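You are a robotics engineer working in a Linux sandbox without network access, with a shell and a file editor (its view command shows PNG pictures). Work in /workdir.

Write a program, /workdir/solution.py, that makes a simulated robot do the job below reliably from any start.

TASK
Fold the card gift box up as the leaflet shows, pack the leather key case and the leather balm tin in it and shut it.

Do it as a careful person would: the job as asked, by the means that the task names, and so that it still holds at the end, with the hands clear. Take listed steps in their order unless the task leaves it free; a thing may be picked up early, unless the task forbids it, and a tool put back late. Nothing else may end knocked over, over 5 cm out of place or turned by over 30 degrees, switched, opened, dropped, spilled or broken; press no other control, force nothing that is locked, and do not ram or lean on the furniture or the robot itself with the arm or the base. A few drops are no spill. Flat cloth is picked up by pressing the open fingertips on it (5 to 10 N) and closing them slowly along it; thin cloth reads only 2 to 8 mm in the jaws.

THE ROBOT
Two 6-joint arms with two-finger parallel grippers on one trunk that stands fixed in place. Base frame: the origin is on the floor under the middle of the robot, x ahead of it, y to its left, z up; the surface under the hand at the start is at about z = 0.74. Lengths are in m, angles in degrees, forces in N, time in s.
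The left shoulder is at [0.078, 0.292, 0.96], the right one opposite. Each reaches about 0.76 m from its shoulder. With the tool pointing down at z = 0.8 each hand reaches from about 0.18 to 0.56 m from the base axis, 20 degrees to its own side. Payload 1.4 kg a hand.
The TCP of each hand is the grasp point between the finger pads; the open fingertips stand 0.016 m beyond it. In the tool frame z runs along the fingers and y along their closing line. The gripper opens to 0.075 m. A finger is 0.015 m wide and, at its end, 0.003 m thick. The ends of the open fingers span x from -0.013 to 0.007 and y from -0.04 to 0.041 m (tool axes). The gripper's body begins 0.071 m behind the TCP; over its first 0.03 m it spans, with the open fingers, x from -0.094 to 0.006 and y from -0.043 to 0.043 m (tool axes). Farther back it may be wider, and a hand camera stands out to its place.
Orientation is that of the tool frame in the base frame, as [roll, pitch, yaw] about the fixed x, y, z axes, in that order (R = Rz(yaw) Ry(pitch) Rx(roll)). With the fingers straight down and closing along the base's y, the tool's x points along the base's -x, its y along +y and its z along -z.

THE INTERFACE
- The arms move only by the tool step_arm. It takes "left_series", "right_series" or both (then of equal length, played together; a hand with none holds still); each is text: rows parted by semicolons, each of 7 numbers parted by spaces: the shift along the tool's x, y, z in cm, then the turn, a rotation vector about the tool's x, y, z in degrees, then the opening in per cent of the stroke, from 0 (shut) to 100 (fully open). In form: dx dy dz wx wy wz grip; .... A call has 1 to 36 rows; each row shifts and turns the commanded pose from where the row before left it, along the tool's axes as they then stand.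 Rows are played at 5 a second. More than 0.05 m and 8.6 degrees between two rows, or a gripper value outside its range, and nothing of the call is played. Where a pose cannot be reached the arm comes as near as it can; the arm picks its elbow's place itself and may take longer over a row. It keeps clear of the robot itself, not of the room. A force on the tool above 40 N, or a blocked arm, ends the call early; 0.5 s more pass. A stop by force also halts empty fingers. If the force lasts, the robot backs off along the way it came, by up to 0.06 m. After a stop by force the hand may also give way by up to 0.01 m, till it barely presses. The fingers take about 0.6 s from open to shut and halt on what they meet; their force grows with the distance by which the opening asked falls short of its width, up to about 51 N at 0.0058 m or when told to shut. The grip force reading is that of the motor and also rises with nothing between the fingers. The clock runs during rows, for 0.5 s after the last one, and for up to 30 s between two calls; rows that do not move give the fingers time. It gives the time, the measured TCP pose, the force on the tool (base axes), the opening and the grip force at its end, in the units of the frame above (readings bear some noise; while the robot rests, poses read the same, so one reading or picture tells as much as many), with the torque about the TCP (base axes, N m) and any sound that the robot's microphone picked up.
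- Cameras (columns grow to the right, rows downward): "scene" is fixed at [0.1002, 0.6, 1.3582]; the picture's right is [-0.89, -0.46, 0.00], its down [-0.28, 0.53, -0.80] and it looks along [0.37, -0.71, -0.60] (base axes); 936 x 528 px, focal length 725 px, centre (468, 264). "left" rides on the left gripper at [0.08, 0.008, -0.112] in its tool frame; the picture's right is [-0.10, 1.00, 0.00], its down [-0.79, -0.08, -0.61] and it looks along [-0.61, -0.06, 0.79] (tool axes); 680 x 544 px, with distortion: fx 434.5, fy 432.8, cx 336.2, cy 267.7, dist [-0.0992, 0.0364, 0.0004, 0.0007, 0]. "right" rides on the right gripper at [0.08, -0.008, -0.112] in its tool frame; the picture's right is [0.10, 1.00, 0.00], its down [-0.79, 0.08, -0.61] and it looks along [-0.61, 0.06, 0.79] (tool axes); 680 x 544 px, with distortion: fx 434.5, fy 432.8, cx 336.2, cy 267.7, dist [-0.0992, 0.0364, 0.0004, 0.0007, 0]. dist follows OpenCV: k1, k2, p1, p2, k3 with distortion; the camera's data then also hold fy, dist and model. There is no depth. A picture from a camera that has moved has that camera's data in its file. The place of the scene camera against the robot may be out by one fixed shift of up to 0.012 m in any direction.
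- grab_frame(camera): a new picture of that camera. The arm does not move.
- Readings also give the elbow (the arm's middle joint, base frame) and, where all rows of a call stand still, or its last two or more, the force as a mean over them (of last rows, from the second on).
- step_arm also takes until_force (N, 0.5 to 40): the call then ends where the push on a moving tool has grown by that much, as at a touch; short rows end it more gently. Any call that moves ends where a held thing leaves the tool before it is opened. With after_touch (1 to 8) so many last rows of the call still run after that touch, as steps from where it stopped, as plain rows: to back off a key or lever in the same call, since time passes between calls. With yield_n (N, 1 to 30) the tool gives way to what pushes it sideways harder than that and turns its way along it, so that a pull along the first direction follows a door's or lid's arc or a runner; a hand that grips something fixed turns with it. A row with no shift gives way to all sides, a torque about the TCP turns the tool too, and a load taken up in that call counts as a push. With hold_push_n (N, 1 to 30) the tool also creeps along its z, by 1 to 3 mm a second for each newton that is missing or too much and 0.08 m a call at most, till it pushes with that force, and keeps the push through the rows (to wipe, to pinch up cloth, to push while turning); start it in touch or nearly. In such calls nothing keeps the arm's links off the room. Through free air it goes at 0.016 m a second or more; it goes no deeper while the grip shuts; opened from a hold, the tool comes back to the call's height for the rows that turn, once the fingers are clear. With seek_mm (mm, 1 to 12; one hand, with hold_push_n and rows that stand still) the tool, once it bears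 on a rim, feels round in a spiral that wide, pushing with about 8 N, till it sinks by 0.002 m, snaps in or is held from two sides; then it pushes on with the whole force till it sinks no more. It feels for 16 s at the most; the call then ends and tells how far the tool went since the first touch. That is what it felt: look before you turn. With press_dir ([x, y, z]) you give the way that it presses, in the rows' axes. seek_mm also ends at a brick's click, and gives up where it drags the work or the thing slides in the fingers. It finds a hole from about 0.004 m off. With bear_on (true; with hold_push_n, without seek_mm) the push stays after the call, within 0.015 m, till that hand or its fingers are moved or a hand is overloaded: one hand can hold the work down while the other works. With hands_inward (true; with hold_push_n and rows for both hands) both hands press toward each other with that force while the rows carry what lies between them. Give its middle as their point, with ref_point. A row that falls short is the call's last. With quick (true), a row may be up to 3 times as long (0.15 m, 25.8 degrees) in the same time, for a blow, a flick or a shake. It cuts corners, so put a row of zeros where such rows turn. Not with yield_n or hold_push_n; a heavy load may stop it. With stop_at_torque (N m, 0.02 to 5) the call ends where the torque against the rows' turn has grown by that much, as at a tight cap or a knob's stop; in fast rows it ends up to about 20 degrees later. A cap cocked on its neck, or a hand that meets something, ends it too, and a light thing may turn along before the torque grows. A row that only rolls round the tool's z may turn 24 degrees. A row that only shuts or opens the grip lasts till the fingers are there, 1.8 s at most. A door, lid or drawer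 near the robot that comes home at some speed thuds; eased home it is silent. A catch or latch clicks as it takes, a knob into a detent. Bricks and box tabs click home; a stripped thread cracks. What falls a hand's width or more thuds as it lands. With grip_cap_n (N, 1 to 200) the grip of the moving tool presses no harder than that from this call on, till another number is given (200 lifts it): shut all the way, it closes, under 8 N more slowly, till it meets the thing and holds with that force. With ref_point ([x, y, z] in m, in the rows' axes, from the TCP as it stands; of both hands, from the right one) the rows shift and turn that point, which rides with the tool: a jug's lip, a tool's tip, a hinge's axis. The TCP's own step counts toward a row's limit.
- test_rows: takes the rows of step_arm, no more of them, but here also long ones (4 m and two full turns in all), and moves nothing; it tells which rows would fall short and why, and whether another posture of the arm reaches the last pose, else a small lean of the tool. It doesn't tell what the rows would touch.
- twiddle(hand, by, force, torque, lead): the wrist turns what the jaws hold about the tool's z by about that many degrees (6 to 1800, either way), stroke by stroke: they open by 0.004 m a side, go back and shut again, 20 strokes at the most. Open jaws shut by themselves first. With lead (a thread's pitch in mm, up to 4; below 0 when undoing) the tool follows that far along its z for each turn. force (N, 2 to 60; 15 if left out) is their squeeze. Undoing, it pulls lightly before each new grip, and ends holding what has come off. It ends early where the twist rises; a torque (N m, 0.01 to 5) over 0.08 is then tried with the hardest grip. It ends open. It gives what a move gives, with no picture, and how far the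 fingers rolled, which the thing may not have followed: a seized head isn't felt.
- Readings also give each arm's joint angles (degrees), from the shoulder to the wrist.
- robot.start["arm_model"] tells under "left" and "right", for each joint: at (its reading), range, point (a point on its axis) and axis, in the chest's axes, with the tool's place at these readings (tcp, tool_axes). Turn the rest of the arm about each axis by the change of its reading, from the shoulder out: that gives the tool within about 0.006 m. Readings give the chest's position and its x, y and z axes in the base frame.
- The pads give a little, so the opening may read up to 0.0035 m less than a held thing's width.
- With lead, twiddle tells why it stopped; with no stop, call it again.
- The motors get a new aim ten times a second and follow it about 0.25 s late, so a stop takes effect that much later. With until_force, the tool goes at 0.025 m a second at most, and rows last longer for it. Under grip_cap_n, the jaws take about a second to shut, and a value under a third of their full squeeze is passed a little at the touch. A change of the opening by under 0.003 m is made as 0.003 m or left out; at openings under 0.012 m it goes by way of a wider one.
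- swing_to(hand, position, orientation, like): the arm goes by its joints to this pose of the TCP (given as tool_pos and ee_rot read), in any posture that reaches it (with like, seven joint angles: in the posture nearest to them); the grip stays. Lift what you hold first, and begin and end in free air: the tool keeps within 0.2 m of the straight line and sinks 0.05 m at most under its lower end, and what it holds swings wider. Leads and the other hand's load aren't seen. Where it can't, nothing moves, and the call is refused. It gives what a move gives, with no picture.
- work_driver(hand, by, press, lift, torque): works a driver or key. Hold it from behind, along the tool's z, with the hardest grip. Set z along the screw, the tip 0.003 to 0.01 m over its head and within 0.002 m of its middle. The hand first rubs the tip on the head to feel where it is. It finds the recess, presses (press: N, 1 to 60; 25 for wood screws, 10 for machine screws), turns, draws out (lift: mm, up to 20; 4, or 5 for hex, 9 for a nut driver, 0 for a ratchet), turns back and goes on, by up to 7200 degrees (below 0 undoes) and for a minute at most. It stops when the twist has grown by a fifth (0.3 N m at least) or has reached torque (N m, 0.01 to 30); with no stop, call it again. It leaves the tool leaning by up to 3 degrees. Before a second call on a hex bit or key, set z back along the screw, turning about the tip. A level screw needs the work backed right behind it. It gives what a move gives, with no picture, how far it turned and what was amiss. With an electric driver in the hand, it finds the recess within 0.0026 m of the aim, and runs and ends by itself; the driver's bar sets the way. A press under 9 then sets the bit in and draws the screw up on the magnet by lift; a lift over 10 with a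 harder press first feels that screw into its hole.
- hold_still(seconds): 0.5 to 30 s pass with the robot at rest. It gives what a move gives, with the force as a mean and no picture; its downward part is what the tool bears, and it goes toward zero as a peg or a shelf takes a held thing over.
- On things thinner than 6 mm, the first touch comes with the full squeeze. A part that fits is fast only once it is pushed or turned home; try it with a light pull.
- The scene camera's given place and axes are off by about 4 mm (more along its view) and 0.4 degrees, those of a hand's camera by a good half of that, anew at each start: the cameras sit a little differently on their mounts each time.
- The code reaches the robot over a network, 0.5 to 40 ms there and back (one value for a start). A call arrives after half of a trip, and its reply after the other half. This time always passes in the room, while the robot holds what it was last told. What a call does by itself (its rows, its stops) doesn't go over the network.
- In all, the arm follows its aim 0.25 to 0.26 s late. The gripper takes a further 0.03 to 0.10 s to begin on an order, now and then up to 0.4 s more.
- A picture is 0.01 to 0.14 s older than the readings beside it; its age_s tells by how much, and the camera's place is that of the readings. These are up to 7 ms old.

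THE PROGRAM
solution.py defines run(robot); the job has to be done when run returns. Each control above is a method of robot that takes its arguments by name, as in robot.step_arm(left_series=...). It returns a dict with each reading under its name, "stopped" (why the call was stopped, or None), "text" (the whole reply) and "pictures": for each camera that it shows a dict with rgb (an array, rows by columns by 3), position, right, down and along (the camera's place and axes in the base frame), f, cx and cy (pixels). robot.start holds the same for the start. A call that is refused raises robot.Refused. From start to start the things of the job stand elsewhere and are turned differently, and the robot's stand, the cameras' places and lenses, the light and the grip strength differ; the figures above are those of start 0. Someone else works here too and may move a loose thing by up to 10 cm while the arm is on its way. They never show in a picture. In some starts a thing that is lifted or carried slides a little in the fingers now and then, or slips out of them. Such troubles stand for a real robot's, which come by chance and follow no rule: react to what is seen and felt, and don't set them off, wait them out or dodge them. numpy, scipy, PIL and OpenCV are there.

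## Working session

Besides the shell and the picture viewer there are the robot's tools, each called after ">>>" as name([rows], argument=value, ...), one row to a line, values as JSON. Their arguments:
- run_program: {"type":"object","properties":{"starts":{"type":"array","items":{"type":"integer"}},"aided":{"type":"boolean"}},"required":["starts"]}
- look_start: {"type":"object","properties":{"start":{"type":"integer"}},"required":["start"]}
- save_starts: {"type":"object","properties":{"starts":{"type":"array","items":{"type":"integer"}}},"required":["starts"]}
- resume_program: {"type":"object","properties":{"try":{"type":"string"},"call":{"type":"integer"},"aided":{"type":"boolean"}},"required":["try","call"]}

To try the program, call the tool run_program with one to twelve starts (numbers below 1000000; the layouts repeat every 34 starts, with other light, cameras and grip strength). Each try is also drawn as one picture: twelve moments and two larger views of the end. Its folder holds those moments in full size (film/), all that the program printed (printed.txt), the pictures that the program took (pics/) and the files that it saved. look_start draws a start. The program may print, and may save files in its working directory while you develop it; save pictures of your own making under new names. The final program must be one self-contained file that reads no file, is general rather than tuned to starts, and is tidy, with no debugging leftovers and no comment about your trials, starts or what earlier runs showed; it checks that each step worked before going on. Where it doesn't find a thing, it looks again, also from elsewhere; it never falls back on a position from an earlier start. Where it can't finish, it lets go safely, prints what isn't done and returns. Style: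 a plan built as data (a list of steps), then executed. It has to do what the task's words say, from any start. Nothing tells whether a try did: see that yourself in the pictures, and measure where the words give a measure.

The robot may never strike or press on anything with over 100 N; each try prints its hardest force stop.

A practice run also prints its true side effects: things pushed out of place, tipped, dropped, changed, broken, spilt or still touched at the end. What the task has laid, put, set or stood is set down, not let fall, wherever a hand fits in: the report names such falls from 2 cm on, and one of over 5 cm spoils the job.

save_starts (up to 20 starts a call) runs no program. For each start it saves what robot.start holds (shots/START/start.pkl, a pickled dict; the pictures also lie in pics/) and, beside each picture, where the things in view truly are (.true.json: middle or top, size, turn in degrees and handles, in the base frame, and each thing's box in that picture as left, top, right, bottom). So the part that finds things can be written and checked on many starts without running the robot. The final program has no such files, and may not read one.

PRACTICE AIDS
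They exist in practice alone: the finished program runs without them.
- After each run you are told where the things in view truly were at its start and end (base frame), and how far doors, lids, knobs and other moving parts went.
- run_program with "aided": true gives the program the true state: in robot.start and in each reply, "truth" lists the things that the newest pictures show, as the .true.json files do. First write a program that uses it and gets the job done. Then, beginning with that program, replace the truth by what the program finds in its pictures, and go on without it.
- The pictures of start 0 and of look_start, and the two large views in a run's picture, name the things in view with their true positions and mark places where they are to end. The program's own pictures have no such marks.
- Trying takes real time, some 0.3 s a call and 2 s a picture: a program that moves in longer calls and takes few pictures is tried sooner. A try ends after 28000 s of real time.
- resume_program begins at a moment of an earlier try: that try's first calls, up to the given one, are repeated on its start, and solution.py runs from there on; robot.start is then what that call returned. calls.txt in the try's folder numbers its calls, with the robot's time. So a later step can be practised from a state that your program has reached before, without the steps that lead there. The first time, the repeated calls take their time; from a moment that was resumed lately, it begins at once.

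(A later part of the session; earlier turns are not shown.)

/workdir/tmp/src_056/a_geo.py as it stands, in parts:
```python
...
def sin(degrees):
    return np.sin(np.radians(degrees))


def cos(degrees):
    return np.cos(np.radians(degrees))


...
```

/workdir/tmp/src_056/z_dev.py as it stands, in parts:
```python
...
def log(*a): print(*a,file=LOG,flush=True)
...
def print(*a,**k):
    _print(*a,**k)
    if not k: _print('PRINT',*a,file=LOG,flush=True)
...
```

>>> run_program(starts=[99,95,92,94,74,72,67,93,78,88,91,68], aided=true)

```text
start 99: the program ran to its end; ended at 1047 s after 419 calls; force stops 0; side effects: none; picture: runs/056_start99/film.png
truly, at the start (base frame, m): card gift box middle [0.534, -0.169, 0.741], turned 173.0 degrees; leather key case middle [0.633, 0.062, 0.75], turned 161.0 degrees; card gift box inside top [0.533, -0.17, 0.743], turned 173.0 degrees; leather balm tin middle [0.471, 0.056, 0.75], turned -90.0 degrees; card gift box right back ear middle [0.411, -0.246, 0.741], turned to 0.0 degrees (shut 90.0, open 0.0); card gift box right side middle [0.422, -0.155, 0.741], turned to -0.0 degrees (shut 90.0, open 0.0); card gift box right front ear middle [0.434, -0.063, 0.741], turned to -0.0 degrees (shut 90.0, open 0.0); card gift box right lid wing middle [0.411, -0.337, 0.741], turned to 0.0 degrees (shut 90.0, open 0.0); card gift box back wall middle [0.522, -0.26, 0.741], turned to -0.0 degrees (shut 90.0, open 0.0); card gift box lid middle [0.512, -0.347, 0.741], turned to -0.0 degrees (shut 90.0, open 0.0); card gift box front wall middle [0.545, -0.077, 0.741], turned to -0.0 degrees (shut 90.0, open 0.0); card gift box wall top middle [0.548, -0.048, 0.741], turned to -0.0 degrees (shut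 90.0, open 0.0); card gift box inner wall middle [0.552, -0.02, 0.741], turned to -0.0 degrees (shut 90.0, open 0.0); card gift box lid flap middle [0.502, -0.428, 0.741], turned to 0.0 degrees (shut 90.0, open 0.0)
truly, at the end (base frame, m): card gift box middle [0.404, 0.015, 0.741], turned -179.0 degrees; card gift box right front ear middle [0.347, 0.078, 0.767], turned to 89.6 degrees (shut 90.0, open 0.0); card gift box wall top middle [0.404, 0.079, 0.793], turned to 88.6 degrees (shut 90.0, open 0.0); card gift box front wall middle [0.404, 0.082, 0.767], turned to 89.4 degrees (shut 90.0, open 0.0)
truly, parts that move: card gift box right back ear turns from 90 (shut) to 0 (open) degrees: 0 at the start, -26.3 to 156 on the way, 89.5 at the end; card gift box right side turns from 90 (shut) to 0 (open) degrees: -0 at the start, -0 to 147.4 on the way, 89.8 at the end; card gift box right front ear turns from 90 (shut) to 0 (open) degrees: -0 at the start, -26 to 152.6 on the way, 89.6 at the end; card gift box right lid wing turns from 90 (shut) to 0 (open) degrees: 0 at the start, 0 to 158.5 on the way, 92.5 at the end; card gift box back wall turns from 90 (shut) to 0 (open) degrees: -0 at the start, -1.5 to 90.5 on the way, 87.6 at the end; card gift box lid turns from 90 (shut) to 0 (open) degrees: -0 at the start, -0.4 to 93.2 on the way, 93.2 at the end; card gift box front wall turns from 90 (shut) to 0 (open) degrees: -0 at the start, -1 to 90.5 on the way, 89.4 at the end; card gift box wall top turns from 90 (shut) to 0 (open) degrees: -0 at the start, -0.1 to 97.4 on the way, 88.6 at the end
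Trying to put the balm tin aside: the balm tin is not between the fingers

start 95: the program ran to its end; ended at 1056 s after 429 calls; force stops 0; side effects: none; picture: runs/056_start95/film.png
truly, at the start (base frame, m): card gift box middle [0.52, -0.066, 0.741], turned 163.0 degrees; leather key case middle [0.639, 0.24, 0.75], turned 111.0 degrees; card gift box inside top [0.519, -0.067, 0.743], turned 163.0 degrees; leather balm tin middle [0.544, 0.222, 0.75], turned -114.0 degrees; card gift box lid flap middle [0.446, -0.317, 0.741], turned to 0.0 degrees (shut 90.0, open 0.0); card gift box right lid wing middle [0.371, -0.212, 0.741], turned to 0.0 degrees (shut 90.0, open 0.0); card gift box lid middle [0.469, -0.238, 0.741], turned to -0.0 degrees (shut 90.0, open 0.0); card gift box left lid wing middle [0.565, -0.269, 0.741], turned to 0.0 degrees (shut 90.0, open 0.0); card gift box right back ear middle [0.386, -0.122, 0.741], turned to 0.0 degrees (shut 90.0, open 0.0); card gift box back wall middle [0.494, -0.154, 0.741], turned to -0.0 degrees (shut 90.0, open 0.0)
truly, at the end (base frame, m): card gift box middle [0.459, 0.013, 0.741], turned 180.0 degrees
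truly, parts that move: card gift box lid flap turns from 90 (shut) to 0 (open) degrees: 0 at the start, 0 to 120.5 on the way, 86.2 at the end; card gift box right lid wing turns from 90 (shut) to 0 (open) degrees: 0 at the start, 0 to 160.2 on the way, 92.5 at the end; card gift box lid turns from 90 (shut) to 0 (open) degrees: -0 at the start, -1.3 to 93.6 on the way, 93.6 at the end; card gift box left lid wing turns from 90 (shut) to 0 (open) degrees: 0 at the start, 0 to 161 on the way, 91.5 at the end; card gift box right back ear turns from 90 (shut) to 0 (open) degrees: 0 at the start, -28.2 to 155.6 on the way, 89.8 at the end; card gift box back wall turns from 90 (shut) to 0 (open) degrees: -0 at the start, -1.4 to 90.5 on the way, 87.6 at the end; card gift box right front ear turns from 90 (shut) to 0 (open) degrees: -0 at the start, -27.8 to 152.5 on the way, 89.6 at the end; card gift box right side turns from 90 (shut) to 0 (open) degrees: -0 at the start, -0 to 148.5 on the way, 89.8 at the end
Trying to put the key case aside: a finger has landed on the key case
Trying to roll the front wall over the ears: the front wall has sprung open

start 92: the program ran to its end; ended at 1111 s after 428 calls; force stops 0; side effects: none; picture: runs/056_start92/film.png
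truly, at the start (base frame, m): card gift box middle [0.5, -0.179, 0.741], turned -156.0 degrees; leather key case middle [0.592, 0.123, 0.75], turned -72.0 degrees; card gift box inside top [0.501, -0.18, 0.743], turned -156.0 degrees; leather balm tin middle [0.492, 0.094, 0.75], turned -81.0 degrees; card gift box right side middle [0.398, -0.225, 0.741], turned to -0.0 degrees (shut 90.0, open 0.0); card gift box right front ear middle [0.36, -0.141, 0.741], turned to -0.0 degrees (shut 90.0, open 0.0); card gift box right back ear middle [0.436, -0.308, 0.741], turned to 0.0 degrees (shut 90.0, open 0.0); card gift box front wall middle [0.462, -0.095, 0.741], turned to -0.0 degrees (shut 90.0, open 0.0); card gift box wall top middle [0.45, -0.068, 0.741], turned to -0.0 degrees (shut 90.0, open 0.0); card gift box inner wall middle [0.438, -0.042, 0.741], turned to -0.0 degrees (shut 90.0, open 0.0); card gift box back wall middle [0.538, -0.263, 0.741], turned to -0.0 degrees (shut 90.0, open 0.0); card gift box right lid wing middle [0.484, -0.386, 0.741], turned to 0.0 degrees (shut 90.0, open 0.0); card gift box lid middle [0.574, -0.342, 0.741], turned to -0.0 degrees (shut 90.0, open 0.0); card gift box left side middle [0.602, -0.132, 0.741], turned to -0.0 degrees (shut 90.0, open 0.0); card gift box left front ear middle [0.564, -0.048, 0.741], turned to -0.0 degrees (shut 90.0, open 0.0); card gift box left back ear middle [0.64, -0.216, 0.741], turned to 0.0 degrees (shut 90.0, open 0.0)
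truly, at the end (base frame, m): card gift box middle [0.404, 0.017, 0.741], turned -179.0 degrees; card gift box right front ear middle [0.345, 0.079, 0.767], turned to 89.6 degrees (shut 90.0, open 0.0); card gift box wall top middle [0.403, 0.081, 0.793], turned to 87.6 degrees (shut 90.0, open 0.0); card gift box front wall middle [0.403, 0.084, 0.767], turned to 89.4 degrees (shut 90.0, open 0.0)
truly, parts that move: card gift box right side turns from 90 (shut) to 0 (open) degrees: -0 at the start, -0 to 147.3 on the way, 89.8 at the end; card gift box right front ear turns from 90 (shut) to 0 (open) degrees: -0 at the start, -25.6 to 152.8 on the way, 89.6 at the end; card gift box right back ear turns from 90 (shut) to 0 (open) degrees: 0 at the start, -25.9 to 155.6 on the way, 89.5 at the end; card gift box front wall turns from 90 (shut) to 0 (open) degrees: -0 at the start, -1.2 to 90.5 on the way, 89.4 at the end; card gift box wall top turns from 90 (shut) to 0 (open) degrees: -0 at the start, -0.1 to 97.5 on the way, 87.6 at the end; card gift box inner wall turns from 90 (shut) to 0 (open) degrees: -0 at the start, -0 to 109.1 on the way, 91.6 at the end; card gift box back wall turns from 90 (shut) to 0 (open) degrees: -0 at the start, -1.4 to 90.5 on the way, 87.7 at the end; card gift box right lid wing turns from 90 (shut) to 0 (open) degrees: 0 at the start, 0 to 163 on the way, 94.3 at the end

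start 94: the program ran to its end; ended at 1095 s after 423 calls; force stops 0; side effects: none; picture: runs/056_start94/film.png
truly, at the start (base frame, m): card gift box middle [0.467, -0.198, 0.741], turned -12.0 degrees; leather key case middle [0.637, 0.137, 0.75], turned -71.0 degrees; card gift box inside top [0.468, -0.196, 0.743], turned -12.0 degrees; leather balm tin middle [0.533, 0.134, 0.75], turned -120.0 degrees; card gift box left side middle [0.358, -0.174, 0.741], turned to -0.0 degrees (shut 90.0, open 0.0); card gift box left front ear middle [0.339, -0.265, 0.741], turned to -0.0 degrees (shut 90.0, open 0.0); card gift box left back ear middle [0.377, -0.085, 0.741], turned to 0.0 degrees (shut 90.0, open 0.0); card gift box front wall middle [0.448, -0.288, 0.741], turned to -0.0 degrees (shut 90.0, open 0.0); card gift box wall top middle [0.442, -0.316, 0.741], turned to -0.0 degrees (shut 90.0, open 0.0); card gift box inner wall middle [0.436, -0.344, 0.741], turned to -0.0 degrees (shut 90.0, open 0.0); card gift box back wall middle [0.487, -0.107, 0.741], turned to -0.0 degrees (shut 90.0, open 0.0); card gift box left lid wing middle [0.406, 0.002, 0.741], turned to 0.0 degrees (shut 90.0, open 0.0); card gift box right side middle [0.577, -0.221, 0.741], turned to -0.0 degrees (shut 90.0, open 0.0); card gift box right front ear middle [0.558, -0.311, 0.741], turned to -0.0 degrees (shut 90.0, open 0.0); card gift box lid middle [0.505, -0.022, 0.741], turned to -0.0 degrees (shut 90.0, open 0.0); card gift box right back ear middle [0.596, -0.131, 0.741], turned to 0.0 degrees (shut 90.0, open 0.0)
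truly, at the end (base frame, m): card gift box middle [0.408, 0.009, 0.741], turned -180.0 degrees; card gift box right front ear middle [0.35, 0.072, 0.767], turned to 89.6 degrees (shut 90.0, open 0.0); card gift box wall top middle [0.407, 0.073, 0.793], turned to 81.7 degrees (shut 90.0, open 0.0); card gift box right back ear middle [0.35, -0.055, 0.767], turned to 89.5 degrees (shut 90.0, open 0.0)
truly, parts that move: card gift box left side turns from 90 (shut) to 0 (open) degrees: -0 at the start, -0 to 147.5 on the way, 89.8 at the end; card gift box left front ear turns from 90 (shut) to 0 (open) degrees: -0 at the start, -25.8 to 149.1 on the way, 89.6 at the end; card gift box left back ear turns from 90 (shut) to 0 (open) degrees: 0 at the start, -26.1 to 147.8 on the way, 89.5 at the end; card gift box front wall turns from 90 (shut) to 0 (open) degrees: -0 at the start, -3.7 to 90.5 on the way, 89.5 at the end; card gift box wall top turns from 90 (shut) to 0 (open) degrees: -0 at the start, -0.1 to 97.4 on the way, 81.7 at the end; card gift box inner wall turns from 90 (shut) to 0 (open) degrees: -0 at the start, -0 to 109 on the way, 97.5 at the end; card gift box back wall turns from 90 (shut) to 0 (open) degrees: -0 at the start, -1.4 to 90.5 on the way, 87.6 at the end; card gift box left lid wing turns from 90 (shut) to 0 (open) degrees: 0 at the start, 0 to 159.4 on the way, 93.3 at the end
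Trying to fold one side up: the robot stopped early (stopped in row 19 (right hand): the arm was blocked (hand on something outside); the commanded pose is now the measured one)

start 74: the program ran to its end; ended at 1144 s after 450 calls; force stops 1, the hardest at 40 N; side effects: none; picture: runs/056_start74/film.png
truly, at the start (base frame, m): card gift box middle [0.493, -0.204, 0.741], turned -149.0 degrees; leather key case middle [0.638, 0.017, 0.75], turned 158.0 degrees; card gift box inside top [0.494, -0.206, 0.743], turned -149.0 degrees; leather balm tin middle [0.477, 0.091, 0.75], turned -96.0 degrees; card gift box right front ear middle [0.35, -0.183, 0.741], turned to -0.0 degrees (shut 90.0, open 0.0); card gift box right side middle [0.397, -0.262, 0.741], turned to -0.0 degrees (shut 90.0, open 0.0); card gift box right back ear middle [0.445, -0.341, 0.741], turned to 0.0 degrees (shut 90.0, open 0.0); card gift box front wall middle [0.446, -0.125, 0.741], turned to -0.0 degrees (shut 90.0, open 0.0); card gift box wall top middle [0.431, -0.101, 0.741], turned to -0.0 degrees (shut 90.0, open 0.0); card gift box inner wall middle [0.416, -0.076, 0.741], turned to -0.0 degrees (shut 90.0, open 0.0); card gift box back wall middle [0.541, -0.283, 0.741], turned to -0.0 degrees (shut 90.0, open 0.0); card gift box right lid wing middle [0.501, -0.412, 0.741], turned to 0.0 degrees (shut 90.0, open 0.0); card gift box left front ear middle [0.541, -0.067, 0.741], turned to -0.0 degrees (shut 90.0, open 0.0); card gift box left side middle [0.589, -0.146, 0.741], turned to -0.0 degrees (shut 90.0, open 0.0); card gift box lid middle [0.586, -0.358, 0.741], turned to -0.0 degrees (shut 90.0, open 0.0); card gift box left back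 ear middle [0.637, -0.225, 0.741], turned to 0.0 degrees (shut 90.0, open 0.0)
truly, at the end (base frame, m): card gift box middle [0.407, 0.012, 0.741], turned -180.0 degrees; card gift box right front ear middle [0.35, 0.076, 0.767], turned to 89.6 degrees (shut 90.0, open 0.0); card gift box wall top middle [0.407, 0.076, 0.793], turned to 87.4 degrees (shut 90.0, open 0.0); card gift box front wall middle [0.407, 0.079, 0.767], turned to 89.4 degrees (shut 90.0, open 0.0)
truly, parts that move: card gift box right front ear turns from 90 (shut) to 0 (open) degrees: -0 at the start, -23.3 to 152.9 on the way, 89.6 at the end; card gift box right side turns from 90 (shut) to 0 (open) degrees: -0 at the start, -0 to 146.5 on the way, 89.8 at the end; card gift box right back ear turns from 90 (shut) to 0 (open) degrees: 0 at the start, -23.5 to 155.9 on the way, 89.5 at the end; card gift box front wall turns from 90 (shut) to 0 (open) degrees: -0 at the start, -1.1 to 90.4 on the way, 89.4 at the end; card gift box wall top turns from 90 (shut) to 0 (open) degrees: -0 at the start, -0.1 to 97.4 on the way, 87.4 at the end; card gift box inner wall turns from 90 (shut) to 0 (open) degrees: -0 at the start, -0 to 108.8 on the way, 91.8 at the end; card gift box back wall turns from 90 (shut) to 0 (open) degrees: -0 at the start, -1.2 to 90.5 on the way, 87.6 at the end; card gift box right lid wing turns from 90 (shut) to 0 (open) degrees: 0 at the start, 0 to 161.5 on the way, 94.5 at the end
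Trying to put the balm tin aside: the balm tin is not between the fingers
Trying to fold the other side up: the robot stopped early (stopped in row 6 (right hand): the force on the tool passed its limit at 40 N (the readings are from after the stop); the commanded pose is now the measured one)

start 72: the program ran to its end; ended at 1108 s after 444 calls; force stops 2, the hardest at 40 N; side effects: none; picture: runs/056_start72/film.png
truly, at the start (base frame, m): card gift box middle [0.479, -0.181, 0.741], turned 177.0 degrees; leather key case middle [0.637, 0.129, 0.75], turned 115.0 degrees; card gift box inside top [0.479, -0.182, 0.743], turned 177.0 degrees; leather balm tin middle [0.508, 0.139, 0.75], turned -89.0 degrees; card gift box right side middle [0.367, -0.174, 0.741], turned to -0.0 degrees (shut 90.0, open 0.0); card gift box right back ear middle [0.362, -0.266, 0.741], turned to 0.0 degrees (shut 90.0, open 0.0); card gift box right front ear middle [0.372, -0.082, 0.741], turned to -0.0 degrees (shut 90.0, open 0.0); card gift box back wall middle [0.474, -0.273, 0.741], turned to -0.0 degrees (shut 90.0, open 0.0); card gift box right lid wing middle [0.368, -0.357, 0.741], turned to 0.0 degrees (shut 90.0, open 0.0); card gift box front wall middle [0.484, -0.088, 0.741], turned to -0.0 degrees (shut 90.0, open 0.0); card gift box wall top middle [0.486, -0.06, 0.741], turned to -0.0 degrees (shut 90.0, open 0.0); card gift box lid middle [0.469, -0.36, 0.741], turned to -0.0 degrees (shut 90.0, open 0.0); card gift box inner wall middle [0.487, -0.031, 0.741], turned to -0.0 degrees (shut 90.0, open 0.0); card gift box left side middle [0.591, -0.187, 0.741], turned to -0.0 degrees (shut 90.0, open 0.0); card gift box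 left back ear middle [0.585, -0.279, 0.741], turned to 0.0 degrees (shut 90.0, open 0.0); card gift box lid flap middle [0.464, -0.442, 0.741], turned to 0.0 degrees (shut 90.0, open 0.0)
truly, at the end (base frame, m): card gift box middle [0.405, 0.017, 0.741], turned 180.0 degrees; card gift box right front ear middle [0.348, 0.081, 0.767], turned to 89.6 degrees (shut 90.0, open 0.0); card gift box wall top middle [0.405, 0.081, 0.793], turned to 85.6 degrees (shut 90.0, open 0.0); card gift box front wall middle [0.405, 0.084, 0.767], turned to 89.5 degrees (shut 90.0, open 0.0)
truly, parts that move: card gift box right side turns from 90 (shut) to 0 (open) degrees: -0 at the start, -0 to 144.2 on the way, 89.8 at the end; card gift box right back ear turns from 90 (shut) to 0 (open) degrees: 0 at the start, -17.4 to 155.7 on the way, 89.6 at the end; card gift box right front ear turns from 90 (shut) to 0 (open) degrees: -0 at the start, -17.1 to 152.7 on the way, 89.6 at the end; card gift box back wall turns from 90 (shut) to 0 (open) degrees: -0 at the start, -1.8 to 90.5 on the way, 87.6 at the end; card gift box right lid wing turns from 90 (shut) to 0 (open) degrees: 0 at the start, 0 to 153.9 on the way, 90 at the end; card gift box front wall turns from 90 (shut) to 0 (open) degrees: -0 at the start, -2.8 to 90.5 on the way, 89.5 at the end; card gift box wall top turns from 90 (shut) to 0 (open) degrees: -0 at the start, -0.4 to 97.6 on the way, 85.6 at the end; card gift box lid turns from 90 (shut) to 0 (open) degrees: -0 at the start, -1.2 to 93.7 on the way, 93.7 at the end
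Trying to fold the other side up: the robot stopped early (stopped in row 3 (right hand): the force on the tool passed its limit at 40 N (the readings are from after the stop); the commanded pose is now the measured one)
Trying to fold the other side up: the robot stopped early (stopped in row 3 (right hand): the force on the tool passed its limit at 40 N (the readings are from after the stop); the commanded pose is now the measured one)

start 67: the program ran to its end; ended at 1059 s after 417 calls; force stops 0; side effects: none; picture: runs/056_start67/film.png
truly, at the start (base frame, m): card gift box middle [0.495, -0.111, 0.741], turned -174.0 degrees; leather key case middle [0.617, 0.165, 0.75], turned -92.0 degrees; card gift box inside top [0.495, -0.113, 0.743], turned -174.0 degrees; leather balm tin middle [0.51, 0.128, 0.75], turned -72.0 degrees; card gift box right back ear middle [0.393, -0.215, 0.741], turned to 0.0 degrees (shut 90.0, open 0.0); card gift box right side middle [0.383, -0.124, 0.741], turned to -0.0 degrees (shut 90.0, open 0.0); card gift box right lid wing middle [0.414, -0.303, 0.741], turned to 0.0 degrees (shut 90.0, open 0.0); card gift box right front ear middle [0.373, -0.032, 0.741], turned to -0.0 degrees (shut 90.0, open 0.0); card gift box back wall middle [0.505, -0.203, 0.741], turned to -0.0 degrees (shut 90.0, open 0.0); card gift box lid middle [0.514, -0.29, 0.741], turned to -0.0 degrees (shut 90.0, open 0.0); card gift box front wall middle [0.484, -0.02, 0.741], turned to -0.0 degrees (shut 90.0, open 0.0); card gift box wall top middle [0.481, 0.009, 0.741], turned to -0.0 degrees (shut 90.0, open 0.0); card gift box lid flap middle [0.523, -0.371, 0.741], turned to 0.0 degrees (shut 90.0, open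 0.0); card gift box inner wall middle [0.478, 0.037, 0.741], turned to -0.0 degrees (shut 90.0, open 0.0); card gift box left back ear middle [0.616, -0.19, 0.741], turned to 0.0 degrees (shut 90.0, open 0.0); card gift box left side middle [0.606, -0.099, 0.741], turned to -0.0 degrees (shut 90.0, open 0.0)
truly, at the end (base frame, m): card gift box middle [0.406, 0.017, 0.741], turned 180.0 degrees; card gift box right front ear middle [0.349, 0.081, 0.767], turned to 89.6 degrees (shut 90.0, open 0.0); card gift box wall top middle [0.407, 0.08, 0.793], turned to 88.3 degrees (shut 90.0, open 0.0); card gift box front wall middle [0.407, 0.084, 0.767], turned to 89.4 degrees (shut 90.0, open 0.0)
truly, parts that move: card gift box right back ear turns from 90 (shut) to 0 (open) degrees: 0 at the start, -26.2 to 156.1 on the way, 89.5 at the end; card gift box right side turns from 90 (shut) to 0 (open) degrees: -0 at the start, -0 to 147.4 on the way, 89.8 at the end; card gift box right lid wing turns from 90 (shut) to 0 (open) degrees: 0 at the start, 0 to 158 on the way, 92.1 at the end; card gift box right front ear turns from 90 (shut) to 0 (open) degrees: -0 at the start, -25.8 to 152.9 on the way, 89.6 at the end; card gift box back wall turns from 90 (shut) to 0 (open) degrees: -0 at the start, -1.5 to 90.5 on the way, 87.6 at the end; card gift box lid turns from 90 (shut) to 0 (open) degrees: -0 at the start, -0.2 to 93.3 on the way, 93.3 at the end; card gift box front wall turns from 90 (shut) to 0 (open) degrees: -0 at the start, -1.5 to 90.4 on the way, 89.4 at the end; card gift box wall top turns from 90 (shut) to 0 (open) degrees: -0 at the start, -0.2 to 97.4 on the way, 88.3 at the end
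Trying to pack the key case: the robot stopped early (stopped in row 5 (left hand): the held thing left the tool; the commanded pose is now the measured one)

start 93: the program ran to its end; ended at 1249 s after 495 calls; force stops 1, the hardest at 40 N; side effects: none; picture: runs/056_start93/film.png
truly, at the start (base frame, m): card gift box middle [0.49, -0.078, 0.741], turned 150.0 degrees; leather key case middle [0.626, 0.16, 0.75], turned 65.0 degrees; card gift box inside top [0.489, -0.079, 0.743], turned 150.0 degrees; leather balm tin middle [0.534, 0.166, 0.75], turned -91.0 degrees; card gift box right lid wing middle [0.312, -0.187, 0.741], turned to 0.0 degrees (shut 90.0, open 0.0); card gift box right back ear middle [0.347, -0.102, 0.741], turned to 0.0 degrees (shut 90.0, open 0.0); card gift box lid middle [0.402, -0.234, 0.741], turned to -0.0 degrees (shut 90.0, open 0.0); card gift box back wall middle [0.445, -0.158, 0.741], turned to -0.0 degrees (shut 90.0, open 0.0); card gift box lid flap middle [0.361, -0.305, 0.741], turned to 0.0 degrees (shut 90.0, open 0.0); card gift box right side middle [0.393, -0.023, 0.741], turned to -0.0 degrees (shut 90.0, open 0.0); card gift box left lid wing middle [0.488, -0.286, 0.741], turned to 0.0 degrees (shut 90.0, open 0.0); card gift box left back ear middle [0.542, -0.213, 0.741], turned to 0.0 degrees (shut 90.0, open 0.0); card gift box left side middle [0.588, -0.133, 0.741], turned to -0.0 degrees (shut 90.0, open 0.0); card gift box right front ear middle [0.438, 0.058, 0.741], turned to -0.0 degrees (shut 90.0, open 0.0); card gift box front wall middle [0.536, 0.002, 0.741], turned to -0.0 degrees (shut 90.0, open 0.0); card gift box wall top middle [0.55, 0.027, 0.741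], turned to -0.0 degrees (shut 90.0, open 0.0)
truly, at the end (base frame, m): card gift box middle [0.408, 0.013, 0.741], turned 180.0 degrees; card gift box right front ear middle [0.351, 0.076, 0.767], turned to 89.6 degrees (shut 90.0, open 0.0); card gift box wall top middle [0.408, 0.076, 0.793], turned to 85.4 degrees (shut 90.0, open 0.0)
truly, parts that move: card gift box right lid wing turns from 90 (shut) to 0 (open) degrees: 0 at the start, 0 to 160.7 on the way, 93.9 at the end; card gift box right back ear turns from 90 (shut) to 0 (open) degrees: 0 at the start, -23.7 to 156 on the way, 89.5 at the end; card gift box lid turns from 90 (shut) to 0 (open) degrees: -0 at the start, -1.8 to 94 on the way, 94 at the end; card gift box back wall turns from 90 (shut) to 0 (open) degrees: -0 at the start, -1.5 to 90.5 on the way, 87.6 at the end; card gift box lid flap turns from 90 (shut) to 0 (open) degrees: 0 at the start, 0 to 122.7 on the way, 85.8 at the end; card gift box right side turns from 90 (shut) to 0 (open) degrees: -0 at the start, -0 to 146.6 on the way, 89.8 at the end; card gift box left lid wing turns from 90 (shut) to 0 (open) degrees: 0 at the start, 0 to 161.4 on the way, 94.1 at the end; card gift box left back ear turns from 90 (shut) to 0 (open) degrees: 0 at the start, -32.6 to 150.8 on the way, 89.5 at the end
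Trying to fold one side up: the robot stopped early (stopped in row 18 (right hand): the arm was blocked (hand on something outside); the commanded pose is now the measured one)
Trying to fold the other side up: the robot stopped early (stopped in row 3 (right hand): the force on the tool passed its limit at 40 N (the readings are from after the stop); the commanded pose is now the measured one)
Trying to fold the far wing: the wing- has not come up

start 78: the program ran to its end; ended at 1149 s after 458 calls; force stops 1, the hardest at 40 N; side effects: none; picture: runs/056_start78/film.png
truly, at the start (base frame, m): card gift box middle [0.483, 0.036, 0.741], turned -177.0 degrees; leather key case middle [0.642, 0.298, 0.75], turned -112.0 degrees; card gift box inside top [0.483, 0.034, 0.743], turned -177.0 degrees; leather balm tin middle [0.507, 0.284, 0.75], turned -108.0 degrees; card gift box right front ear middle [0.367, 0.123, 0.741], turned to -0.0 degrees (shut 90.0, open 0.0); card gift box inner wall middle [0.476, 0.185, 0.741], turned to -0.0 degrees (shut 90.0, open 0.0); card gift box lid flap middle [0.494, -0.226, 0.741], turned to 0.0 degrees (shut 90.0, open 0.0); card gift box wall top middle [0.478, 0.157, 0.741], turned to -0.0 degrees (shut 90.0, open 0.0); card gift box front wall middle [0.479, 0.128, 0.741], turned to -0.0 degrees (shut 90.0, open 0.0); card gift box right side middle [0.371, 0.031, 0.741], turned to -0.0 degrees (shut 90.0, open 0.0); card gift box right lid wing middle [0.39, -0.151, 0.741], turned to 0.0 degrees (shut 90.0, open 0.0); card gift box lid middle [0.491, -0.143, 0.741], turned to -0.0 degrees (shut 90.0, open 0.0); card gift box left front ear middle [0.591, 0.133, 0.741], turned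 to -0.0 degrees (shut 90.0, open 0.0); card gift box right back ear middle [0.375, -0.061, 0.741], turned to 0.0 degrees (shut 90.0, open 0.0); card gift box left lid wing middle [0.592, -0.142, 0.741], turned to 0.0 degrees (shut 90.0, open 0.0); card gift box back wall middle [0.487, -0.057, 0.741], turned to -0.0 degrees (shut 90.0, open 0.0)
truly, at the end (base frame, m): card gift box middle [0.405, 0.019, 0.741], turned -180.0 degrees; card gift box right front ear middle [0.348, 0.083, 0.767], turned to 89.6 degrees (shut 90.0, open 0.0); card gift box wall top middle [0.405, 0.083, 0.793], turned to 89.8 degrees (shut 90.0, open 0.0); card gift box front wall middle [0.405, 0.086, 0.767], turned to 89.4 degrees (shut 90.0, open 0.0)
truly, parts that move: card gift box right front ear turns from 90 (shut) to 0 (open) degrees: -0 at the start, -20.2 to 152.4 on the way, 89.6 at the end; card gift box inner wall turns from 90 (shut) to 0 (open) degrees: -0 at the start, -0 to 100.3 on the way, 89.4 at the end; card gift box lid flap turns from 90 (shut) to 0 (open) degrees: 0 at the start, 0 to 120.9 on the way, 86.4 at the end; card gift box wall top turns from 90 (shut) to 0 (open) degrees: -0 at the start, -0.1 to 97.3 on the way, 89.8 at the end; card gift box front wall turns from 90 (shut) to 0 (open) degrees: -0 at the start, -2.9 to 90.4 on the way, 89.4 at the end; card gift box right side turns from 90 (shut) to 0 (open) degrees: -0 at the start, -0 to 145.4 on the way, 89.8 at the end; card gift box right lid wing turns from 90 (shut) to 0 (open) degrees: 0 at the start, 0 to 157.6 on the way, 91.9 at the end; card gift box lid turns from 90 (shut) to 0 (open) degrees: -0 at the start, -1.5 to 93.4 on the way, 93.4 at the end
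Trying to put the key case aside: the key case is not between the fingers
Trying to fold one side up: the side- has not come up
Trying to fold the other side up: the robot stopped early (stopped in row 2 (right hand): the force on the tool passed its limit at 40 N (the readings are from after the stop); the commanded pose is now the measured one)

start 88: the program ran to its end; ended at 991 s after 404 calls; force stops 0; side effects: none; picture: runs/056_start88/film.png
truly, at the start (base frame, m): card gift box middle [0.326, -0.162, 0.741], turned 147.0 degrees; leather key case middle [0.457, 0.083, 0.75], turned 175.0 degrees; card gift box inside top [0.325, -0.164, 0.743], turned 147.0 degrees; leather balm tin middle [0.341, 0.088, 0.75], turned -109.0 degrees; card gift box back wall middle [0.276, -0.24, 0.741], turned to -0.0 degrees (shut 90.0, open 0.0); card gift box right side middle [0.231, -0.102, 0.741], turned to -0.0 degrees (shut 90.0, open 0.0); card gift box right back ear middle [0.182, -0.179, 0.741], turned to 0.0 degrees (shut 90.0, open 0.0); card gift box front wall middle [0.376, -0.085, 0.741], turned to -0.0 degrees (shut 90.0, open 0.0); card gift box left side middle [0.42, -0.223, 0.741], turned to -0.0 degrees (shut 90.0, open 0.0); card gift box right front ear middle [0.282, -0.024, 0.741], turned to -0.0 degrees (shut 90.0, open 0.0); card gift box wall top middle [0.391, -0.061, 0.741], turned to -0.0 degrees (shut 90.0, open 0.0); card gift box left back ear middle [0.37, -0.3, 0.741], turned to 0.0 degrees (shut 90.0, open 0.0); card gift box lid middle [0.228, -0.313, 0.741], turned to -0.0 degrees (shut 90.0, open 0.0); card gift box inner wall middle [0.407, -0.037, 0.741], turned to -0.0 degrees (shut 90.0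, open 0.0); card gift box left front ear middle [0.47, -0.145, 0.741], turned to -0.0 degrees (shut 90.0, open 0.0); card gift box left lid wing middle [0.312, -0.37, 0.741], turned to 0.0 degrees (shut 90.0, open 0.0)
truly, at the end (base frame, m): card gift box middle [0.381, 0.015, 0.741], turned -180.0 degrees; card gift box right front ear middle [0.324, 0.079, 0.767], turned to 89.6 degrees (shut 90.0, open 0.0); card gift box wall top middle [0.381, 0.079, 0.793], turned to 87.9 degrees (shut 90.0, open 0.0); card gift box front wall middle [0.381, 0.082, 0.767], turned to 89.4 degrees (shut 90.0, open 0.0); card gift box inner wall middle [0.381, 0.075, 0.768], turned to 91.2 degrees (shut 90.0, open 0.0); card gift box lid flap middle [0.381, 0.071, 0.769], turned to 86.4 degrees (shut 90.0, open 0.0)
truly, parts that move: card gift box back wall turns from 90 (shut) to 0 (open) degrees: -0 at the start, -1.2 to 90.5 on the way, 87.6 at the end; card gift box right side turns from 90 (shut) to 0 (open) degrees: -0 at the start, -0 to 147.5 on the way, 89.8 at the end; card gift box right back ear turns from 90 (shut) to 0 (open) degrees: 0 at the start, -26.4 to 155.8 on the way, 90.1 at the end; card gift box front wall turns from 90 (shut) to 0 (open) degrees: -0 at the start, -3.6 to 90.4 on the way, 89.4 at the end; card gift box left side turns from 90 (shut) to 0 (open) degrees: -0 at the start, -0 to 148.9 on the way, 89.8 at the end; card gift box right front ear turns from 90 (shut) to 0 (open) degrees: -0 at the start, -26 to 152.7 on the way, 89.6 at the end; card gift box wall top turns from 90 (shut) to 0 (open) degrees: -0 at the start, -0.3 to 97.4 on the way, 87.9 at the end; card gift box left back ear turns from 90 (shut) to 0 (open) degrees: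 0 at the start, -29.6 to 155.2 on the way, 89.9 at the end
Trying to pack the balm tin: the balm tin is not between the fingers

start 91: the program ran to its end; ended at 998 s after 399 calls; force stops 0; side effects: none; picture: runs/056_start91/film.png
truly, at the start (base frame, m): card gift box middle [0.363, -0.088, 0.741], turned 9.0 degrees; leather key case middle [0.464, 0.281, 0.75], turned -162.0 degrees; card gift box inside top [0.363, -0.086, 0.743], turned 9.0 degrees; leather balm tin middle [0.325, 0.278, 0.75], turned -61.0 degrees; card gift box lid flap middle [0.32, 0.17, 0.741], turned to 0.0 degrees (shut 90.0, open 0.0); card gift box left side middle [0.252, -0.106, 0.741], turned to -0.0 degrees (shut 90.0, open 0.0); card gift box back wall middle [0.348, 0.003, 0.741], turned to -0.0 degrees (shut 90.0, open 0.0); card gift box lid middle [0.334, 0.089, 0.741], turned to -0.0 degrees (shut 90.0, open 0.0); card gift box left back ear middle [0.237, -0.016, 0.741], turned to 0.0 degrees (shut 90.0, open 0.0); card gift box front wall middle [0.378, -0.179, 0.741], turned to -0.0 degrees (shut 90.0, open 0.0); card gift box right lid wing middle [0.433, 0.108, 0.741], turned to 0.0 degrees (shut 90.0, open 0.0); card gift box left front ear middle [0.268, -0.198, 0.741], turned to -0.0 degrees (shut 90.0, open 0.0); card gift box wall top middle [0.383, -0.208, 0.741], turned to -0.0 degrees (shut 90.0, open 0.0); card gift box right side middle [0.474, -0.07, 0.741], turned to -0.0 degrees (shut 90.0, open 0.0); card gift box left lid wing middle [0.234, 0.075, 0.741], turned to 0.0 degrees (shut 90.0, open 0.0); card gift box inner wall middle [0.387, -0.236, 0.741], turned to -0.0 degrees (shut 90.0, open 0.0)
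truly, at the end (base frame, m): card gift box middle [0.379, 0.015, 0.741], turned 180.0 degrees; card gift box right front ear middle [0.322, 0.079, 0.767], turned to 89.6 degrees (shut 90.0, open 0.0); card gift box wall top middle [0.38, 0.078, 0.793], turned to 85.0 degrees (shut 90.0, open 0.0); card gift box front wall middle [0.38, 0.082, 0.767], turned to 89.5 degrees (shut 90.0, open 0.0); card gift box inner wall middle [0.38, 0.074, 0.768], turned to 94.2 degrees (shut 90.0, open 0.0); card gift box lid flap middle [0.38, 0.07, 0.769], turned to 86.1 degrees (shut 90.0, open 0.0)
truly, parts that move: card gift box lid flap turns from 90 (shut) to 0 (open) degrees: 0 at the start, 0 to 116.6 on the way, 86.1 at the end; card gift box left side turns from 90 (shut) to 0 (open) degrees: -0 at the start, -0 to 148 on the way, 89.8 at the end; card gift box back wall turns from 90 (shut) to 0 (open) degrees: -0 at the start, -1.2 to 90.5 on the way, 87.6 at the end; card gift box lid turns from 90 (shut) to 0 (open) degrees: -0 at the start, -0.4 to 93.7 on the way, 93.7 at the end; card gift box left back ear turns from 90 (shut) to 0 (open) degrees: 0 at the start, -27.8 to 148.5 on the way, 89.5 at the end; card gift box front wall turns from 90 (shut) to 0 (open) degrees: -0 at the start, -2.8 to 90.4 on the way, 89.5 at the end; card gift box right lid wing turns from 90 (shut) to 0 (open) degrees: 0 at the start, 0 to 161.2 on the way, 93.6 at the end; card gift box left front ear turns from 90 (shut) to 0 (open) degrees: -0 at the start, -27.5 to 145 on the way, 89.6 at the end
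Trying to put the balm tin aside: the balm tin is not between the fingers

start 68: the program ran to its end; ended at 948 s after 373 calls; force stops 0; side effects: none; picture: runs/056_start68/film.png
truly, at the start (base frame, m): card gift box middle [0.315, -0.047, 0.741], turned 164.0 degrees; leather key case middle [0.485, 0.186, 0.75], turned -106.0 degrees; card gift box inside top [0.315, -0.049, 0.743], turned 164.0 degrees; leather balm tin middle [0.388, 0.195, 0.75], turned -122.0 degrees; card gift box back wall middle [0.289, -0.136, 0.741], turned to -0.0 degrees (shut 90.0, open 0.0); card gift box left back ear middle [0.397, -0.167, 0.741], turned to 0.0 degrees (shut 90.0, open 0.0); card gift box left side middle [0.423, -0.079, 0.741], turned to -0.0 degrees (shut 90.0, open 0.0); card gift box right back ear middle [0.182, -0.104, 0.741], turned to 0.0 degrees (shut 90.0, open 0.0); card gift box right side middle [0.207, -0.015, 0.741], turned to -0.0 degrees (shut 90.0, open 0.0); card gift box lid middle [0.264, -0.219, 0.741], turned to -0.0 degrees (shut 90.0, open 0.0); card gift box front wall middle [0.341, 0.041, 0.741], turned to -0.0 degrees (shut 90.0, open 0.0); card gift box left lid wing middle [0.36, -0.25, 0.741], turned to 0.0 degrees (shut 90.0, open 0.0); card gift box wall top middle [0.349, 0.069, 0.741], turned to -0.0 degrees (shut 90.0, open 0.0); card gift box left front ear middle [0.449, 0.01, 0.741], turned to -0.0 degrees (shut 90.0, open 0.0); card gift box right lid wing middle [0.167, -0.193, 0.741], turned to 0.0 degrees (shut 90.0, open 0.0); card gift box right front ear middle [0.234, 0.073, 0.741], turned to -0.0 degrees (shut 90.0, open 0.0)
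truly, at the end (base frame, m): card gift box middle [0.392, 0.012, 0.741], turned -180.0 degrees; card gift box right front ear middle [0.334, 0.075, 0.767], turned to 89.6 degrees (shut 90.0, open 0.0); card gift box wall top middle [0.392, 0.075, 0.793], turned to 87.9 degrees (shut 90.0, open 0.0); card gift box front wall middle [0.392, 0.078, 0.767], turned to 89.4 degrees (shut 90.0, open 0.0)
truly, parts that move: card gift box back wall turns from 90 (shut) to 0 (open) degrees: -0 at the start, -0.9 to 90.5 on the way, 87.7 at the end; card gift box left back ear turns from 90 (shut) to 0 (open) degrees: 0 at the start, -29.1 to 144 on the way, 89.5 at the end; card gift box left side turns from 90 (shut) to 0 (open) degrees: -0 at the start, -0 to 148.8 on the way, 89.7 at the end; card gift box right back ear turns from 90 (shut) to 0 (open) degrees: 0 at the start, -25.7 to 155.9 on the way, 89.5 at the end; card gift box right side turns from 90 (shut) to 0 (open) degrees: -0 at the start, -0 to 147.2 on the way, 89.7 at the end; card gift box lid turns from 90 (shut) to 0 (open) degrees: -0 at the start, -0.4 to 94 on the way, 94 at the end; card gift box front wall turns from 90 (shut) to 0 (open) degrees: -0 at the start, -1.6 to 90.4 on the way, 89.4 at the end; card gift box left lid wing turns from 90 (shut) to 0 (open) degrees: 0 at the start, 0 to 162.4 on the way, 94.5 at the end
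```

```bash
cd /workdir; grep -h "DONE\|GAVE" runs/056_*/log.txt; for s in 74 72 93 78; do python3 dev/brief.py 056_start$s "fold the other side" "turn the front" | cut -c1-150 | grep -v "relieve\|back_off" | grep -B9 "PRINT" | grep -v "look\|PRINT"; echo; done
```

```text
DONE fr=89 to=88 in=91 ba=88 li=93 fl=86 s+=90 fe+=90 be+=90 w+=92 s-=90 fe-=90 be-=90 w-=93
DONE fr=89 to=88 in=91 ba=88 li=94 fl=86 s+=90 fe+=90 be+=90 w+=94 s-=90 fe-=90 be-=90 w-=94
DONE fr=90 to=86 in=94 ba=88 li=94 fl=86 s+=90 fe+=90 be+=90 w+=90 s-=90 fe-=90 be-=90 w-=94
DONE fr=89 to=87 in=92 ba=88 li=94 fl=86 s+=90 fe+=90 be+=90 w+=94 s-=90 fe-=90 be-=90 w-=95
DONE fr=89 to=90 in=89 ba=88 li=93 fl=86 s+=90 fe+=90 be+=90 w+=92 s-=90 fe-=90 be-=90 w-=94
DONE fr=89 to=88 in=91 ba=88 li=93 fl=86 s+=90 fe+=90 be+=90 w+=93 s-=90 fe-=90 be-=90 w-=95
DONE fr=90 to=85 in=94 ba=88 li=94 fl=86 s+=90 fe+=90 be+=90 w+=94 s-=90 fe-=90 be-=90 w-=92
DONE fr=89 to=88 in=92 ba=88 li=94 fl=86 s+=90 fe+=90 be+=90 w+=94 s-=90 fe-=90 be-=90 w-=90
DONE fr=90 to=85 in=94 ba=88 li=94 fl=86 s+=90 fe+=90 be+=90 w+=94 s-=90 fe-=90 be-=90 w-=94
DONE fr=90 to=82 in=98 ba=88 li=94 fl=86 s+=90 fe+=90 be+=90 w+=92 s-=90 fe-=90 be-=90 w-=93
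DONE fr=89 to=89 in=90 ba=88 li=94 fl=86 s+=90 fe+=90 be+=90 w+=92 s-=90 fe-=90 be-=90 w-=92
DONE fr=89 to=89 in=91 ba=88 li=93 fl=86 s+=90 fe+=90 be+=90 w+=92 s-=90 fe-=90 be-=90 w-=95
 146 carry_box:7 R[-84 36 28] a[-2 -1 2] F[-2 -5 -1] g2.1/52 | 444 -30 137 s-=89 
 147 let_go:1 R[-86 51 71] a[-1 2 0] F[-2 -4 -2] g44.7/0 | 444 -30 137 s-=87 
 chose grip:1 R (180, 20, 0) room 25
 chose grip:1 R (180, 20, 0) room 25
 150 prise:11 R[117 2 7] a[-2 -1 1] F[0 0 2] g74.9/0 | 444 -30 137 
 153 prise:14 R[114 7 -1] a[1 -5 3] F[1 3 24] g74.6/0 | 444 -30 137 
 STOP 154 stopped in row 6 (right hand): the force on the tool passed its limit at 40 N (the readings are from after the stop); the commanded pose is 
 154 prise:17 R[110 4 4] a[-1 0 0] F[3 -1 24] g65.5/1 | 442 -28 137 

 106 carry_box:7 R[-84 0 27] a[2 -2 3] F[0 1 1] g2.2/52 | 453 -34 137 s-=89 
 107 let_go:1 R[-85 8 78] a[1 0 -4] F[1 2 -2] g45.4/0 | 453 -34 137 s-=87 
 chose grip:1 R (180, 20, 0) room 25
 chose grip:1 R (180, 20, 0) room 24
 110 prise:11 R[113 1 5] a[1 -2 3] F[-1 5 1] g74.9/0 | 453 -34 137 
 114 prise:14 R[113 1 1] a[2 -3 1] F[3 0 22] g74.9/0 | 453 -34 137 
 STOP 115 stopped in row 3 (right hand): the force on the tool passed its limit at 40 N (the readings are from after the stop); the commanded pose is 
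 115 prise:17 R[111 -3 5] a[1 0 0] F[0 0 3] g70.4/1 | 452 -32 137 
 chose grip:1 R (180, 20, 0) room 24
 chose grip:1 R (180, 20, 0) room 25
 130 prise:11 R[114 2 6] a[-1 -2 2] F[0 0 1] g74.9/0 | 452 -32 137 
 134 prise:14 R[111 2 2] a[2 -3 0] F[2 1 21] g74.9/0 | 452 -32 137 
 STOP 135 stopped in row 3 (right hand): the force on the tool passed its limit at 40 N (the readings are from after the stop); the commanded pose is 
 135 prise:17 R[109 0 4] a[1 0 0] F[0 0 2] g70.4/0 | 451 -31 137 

 146 carry_box:7 R[-85 19 27] a[3 -2 2] F[-4 -7 1] g2.0/47 | 451 -33 138 s-=90 
 147 let_go:1 R[-85 25 74] a[1 1 0] F[1 1 -2] g44.6/0 | 450 -32 138 s-=88 
 chose grip:1 R (180, 20, 0) room 25
 chose grip:1 R (180, 20, 0) room 24
 150 prise:11 R[111 1 6] a[-1 -2 1] F[0 0 2] g74.6/0 | 450 -32 138 
 154 prise:14 R[111 3 0] a[0 -3 1] F[2 3 25] g74.6/0 | 450 -32 138 
 STOP 155 stopped in row 3 (right hand): the force on the tool passed its limit at 40 N (the readings are from after the stop); the commanded pose is 
 155 prise:17 R[108 -1 4] a[-1 0 0] F[0 -4 1] g68.0/0 | 449 -31 137 

 157 carry_box:7 R[-87 39 28] a[0 -1 2] F[-1 -2 1] g2.0/58 | 441 -29 138 
 158 let_go:1 R[-88 37 74] a[0 0 1] F[-3 -6 -1] g45.0/0 | 441 -29 138 
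 chose grip:1 R (180, 20, 0) room 25
 chose grip:1 R (180, 20, 0) room 25
 161 prise:11 R[111 3 5] a[1 -3 3] F[0 0 1] g75.0/0 | 441 -29 138 
 165 prise:14 R[110 4 -2] a[1 -3 3] F[3 2 23] g74.5/0 | 441 -29 138 
 STOP 166 stopped in row 2 (right hand): the force on the tool passed its limit at 40 N (the readings are from after the stop); the commanded pose is 
 166 prise:17 R[107 1 2] a[1 0 0] F[-1 0 2] g69.5/1 | 440 -27 138 
```

```bash
cd /workdir; cat > tmp/pr.py <<'E'
import glob,re,numpy as np,sys
rows=[]
for d in sorted(glob.glob('runs/05[3-9]_start*')):
    L=open(d+'/log.txt').read().split('\n');near=None;step='';how=''
    for i,l in enumerate(L):
        m=re.search(r'table \[(\d+)',l)
        if m: near=int(m[1])
        if l.startswith('STEP'): step=l[5:].split(' call')[0]
        if 'chose grip' in l: how=' '.join(l.split()[2:])
        m=re.search(r'prise:14 ([RL])\[(-?\d+) (-?\d+) (-?\d+)\] a\S+ \S+ \S+ F\[(\S+) (\S+) (\S+)\] g(\S+)/\d+ \| (\d+) (-?\d+) (\d+)(B?)',l)
        if m:
            x,y=int(m[2]),int(m[3]);X,yaw=int(m[9]),np.radians(int(m[11]));g=float(m[8])
            if step=='fold the flap': y+=g/2
            else: x+=np.sign(x)*g/2
            out=X+x*np.cos(yaw)-y*np.sin(yaw)-near
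            nxt=[k for k in L[i+1:i+8]];stop=''
            for k in nxt:
                if 'STOP' in k: stop=re.sub(r'.*row (\d+).*?: the (\w+).*',r'row \1 \2',k)
                elif stop and 'prise' in k: stop+=' '+k.split()[1];break
                if 'prise:34' in k: break
            rows.append((out,d[5:],step,how,int(m[7]),stop))
rows.sort()
print(len(rows))
for r in rows:
    if r[0]<32 or r[5] and 'held' not in r[5]: print('%4.0f %s %s %s F%d %s'%(r[0],r[1],r[2][5:],r[3],r[4],r[5]))
E
python3 tmp/pr.py | cut -c1-110
```

```text
207
 -33 055_start61 the other side up R (180, 20, -25) room 18 F25 
 -31 055_start65 the other side up R (180, 10, -25) room 27 F20 
 -27 055_start58 the other side up R (180, 20, 0) room 25 F24 
 -25 055_start61 the near wing R (180, 30, 0) room 26 F26 
 -24 055_start40 the other side up R (180, 20, 0) room 25 F25 
 -22 055_start60 the near wing R (180, 10, 0) room 35 F23 
 -22 055_start38 the other side up R (180, 20, 0) room 25 F25 
 -22 055_start58 the near wing R (180, 10, 0) room 25 F24 
 -21 055_start40 the near wing R (180, 10, 0) room 32 F23 
 -20 055_start38 the near wing R (180, 10, 0) room 19 F24 
 -18 054_start18 the near wing R (180, 10, 0) room 42 F23 
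 -17 056_start95 the near wing R (180, 30, 0) room 26 F26 
 -17 056_start78 the near wing R (180, 10, 0) room 19 F23 
 -17 056_start94 the near wing R (180, 10, 0) room 29 F24 
 -17 056_start93 the near wing R (180, 20, 0) room 36 F25 
 -16 054_start17 the near wing R (180, 10, 0) room 42 F24 
 -14 056_start67 the near wing R (180, 20, 0) room 36 F25 
 -14 056_start99 the near wing R (180, 10, 0) room 21 F22 
 -14 056_start92 the near wing R (180, 10, 0) room 21 F24 
 -14 056_start74 the near wing R (180, 10, 0) room 24 F24 
 -12 056_start72 the near wing R (180, 20, 0) room 36 F24 
  -9 054_start18 the other side up R (180, 10, 0) room 29 F24 
  -6 054_start19 the near wing R (180, 10, 0) room 42 F24 
  -6 054_start13 the near wing R (180, 10, 0) room 42 F25 
  -6 055_start39 the near wing R (180, 10, 0) room 42 F25 
  -5 054_start22 the near wing R (180, 10, 0) room 42 F24 
  -4 054_start29 the near wing R (180, 10, 0) room 42 F23 
  -4 056_start99 the other side up R (180, 20, 0) room 25 F24 
  -0 054_start17 the other side up R (180, 10, 0) room 27 F23 
   1 056_start74 the other side up R (180, 20, 0) room 25 F24 row 6 force prise:17
   1 056_start72 the other side up R (180, 20, 0) room 25 F25 
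   1 056_start95 the other side up R (180, 30, 0) room 18 F25 
   2 055_start61 the flap L (0, 20, 25) room 26 F23 
   3 056_start67 the other side up R (180, 20, 0) room 24 F25 
   4 056_start92 the other side up R (180, 20, 0) room 25 F25 
   4 056_start95 the other side up R (180, 30, 0) room 18 F25 
   4 056_start99 the other side up R (180, 20, 0) room 25 F23 
   4 056_start74 the other side up R (180, 20, 0) room 25 F23 
   5 056_start78 the other side up R (180, 20, 0) room 25 F23 row 2 force prise:17
   6 056_start93 the other side up R (180, 20, 0) room 24 F25 row 3 force prise:17
   6 056_start72 the other side up R (180, 20, 0) room 25 F21 row 3 force prise:17
   6 056_start78 the other side up R (180, 20, 0) room 25 F21 
   6 056_start72 the other side up R (180, 20, 0) room 24 F22 row 3 force prise:17
   6 056_start67 the other side up R (180, 20, 0) room 23 F24 
   7 054_start19 the other side up R (180, 10, 0) room 29 F24 
   7 056_start78 the flap L (0, 10, 25) room 22 F23 
   8 055_start39 the other side up R (180, 10, 0) room 22 F25 
  10 054_start29 the other side up R (180, 10, 0) room 29 F24 
  11 054_start22 the other side up R (180, 10, 0) room 29 F24 
  12 056_start93 the other side up R (180, 20, 0) room 23 F22 
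  12 056_start93 the other side up R (180, 20, 0) room 23 F22 
  12 054_start13 the other side up R (180, 10, 0) room 29 F24 
  14 056_start72 the flap L (0, 20, 25) room 36 F24 
  17 056_start94 the flap L (0, 10, 25) room 19 F21 
  19 055_start39 the flap L (0, 10, 25) room 33 F23 
  21 054_start18 the flap L (0, 10, 25) room 55 F24 
  22 055_start38 the flap L (0, 20, 0) room 25 F24 
  23 056_start99 the flap L (0, 20, 25) room 35 F23 
  28 055_start40 the flap L (0, 20, 0) room 29 F23 
  29 055_start60 the flap L (0, 20, 0) room 32 F22 
  29 055_start58 the flap L (0, 20, 0) room 32 F24 
  30 056_start92 the flap L (0, 20, 0) room 32 F26 
  31 056_start74 the flap L (0, 20, 0) room 30 F22 
 273 056_start93 one side up R (0, 30, 0) room 18 F24 row 18 arm prise:25
 288 056_start94 one side up R (0, 30, -25) room 18 F21 row 19 arm prise:25
 367 054_start30 one side up R (0, 10, 25) room 13 F22 row 12 arm prise:25
 369 055_start62 one side up R (0, 30, 0) room 18 F23 row 19 arm prise:25
 370 054_start28 one side up R (0, 10, 25) room 15 F22 row 12 arm prise:25
 376 054_start28 one side up R (180, 0, 0) room 17 F19 row 11 force prise:25
```

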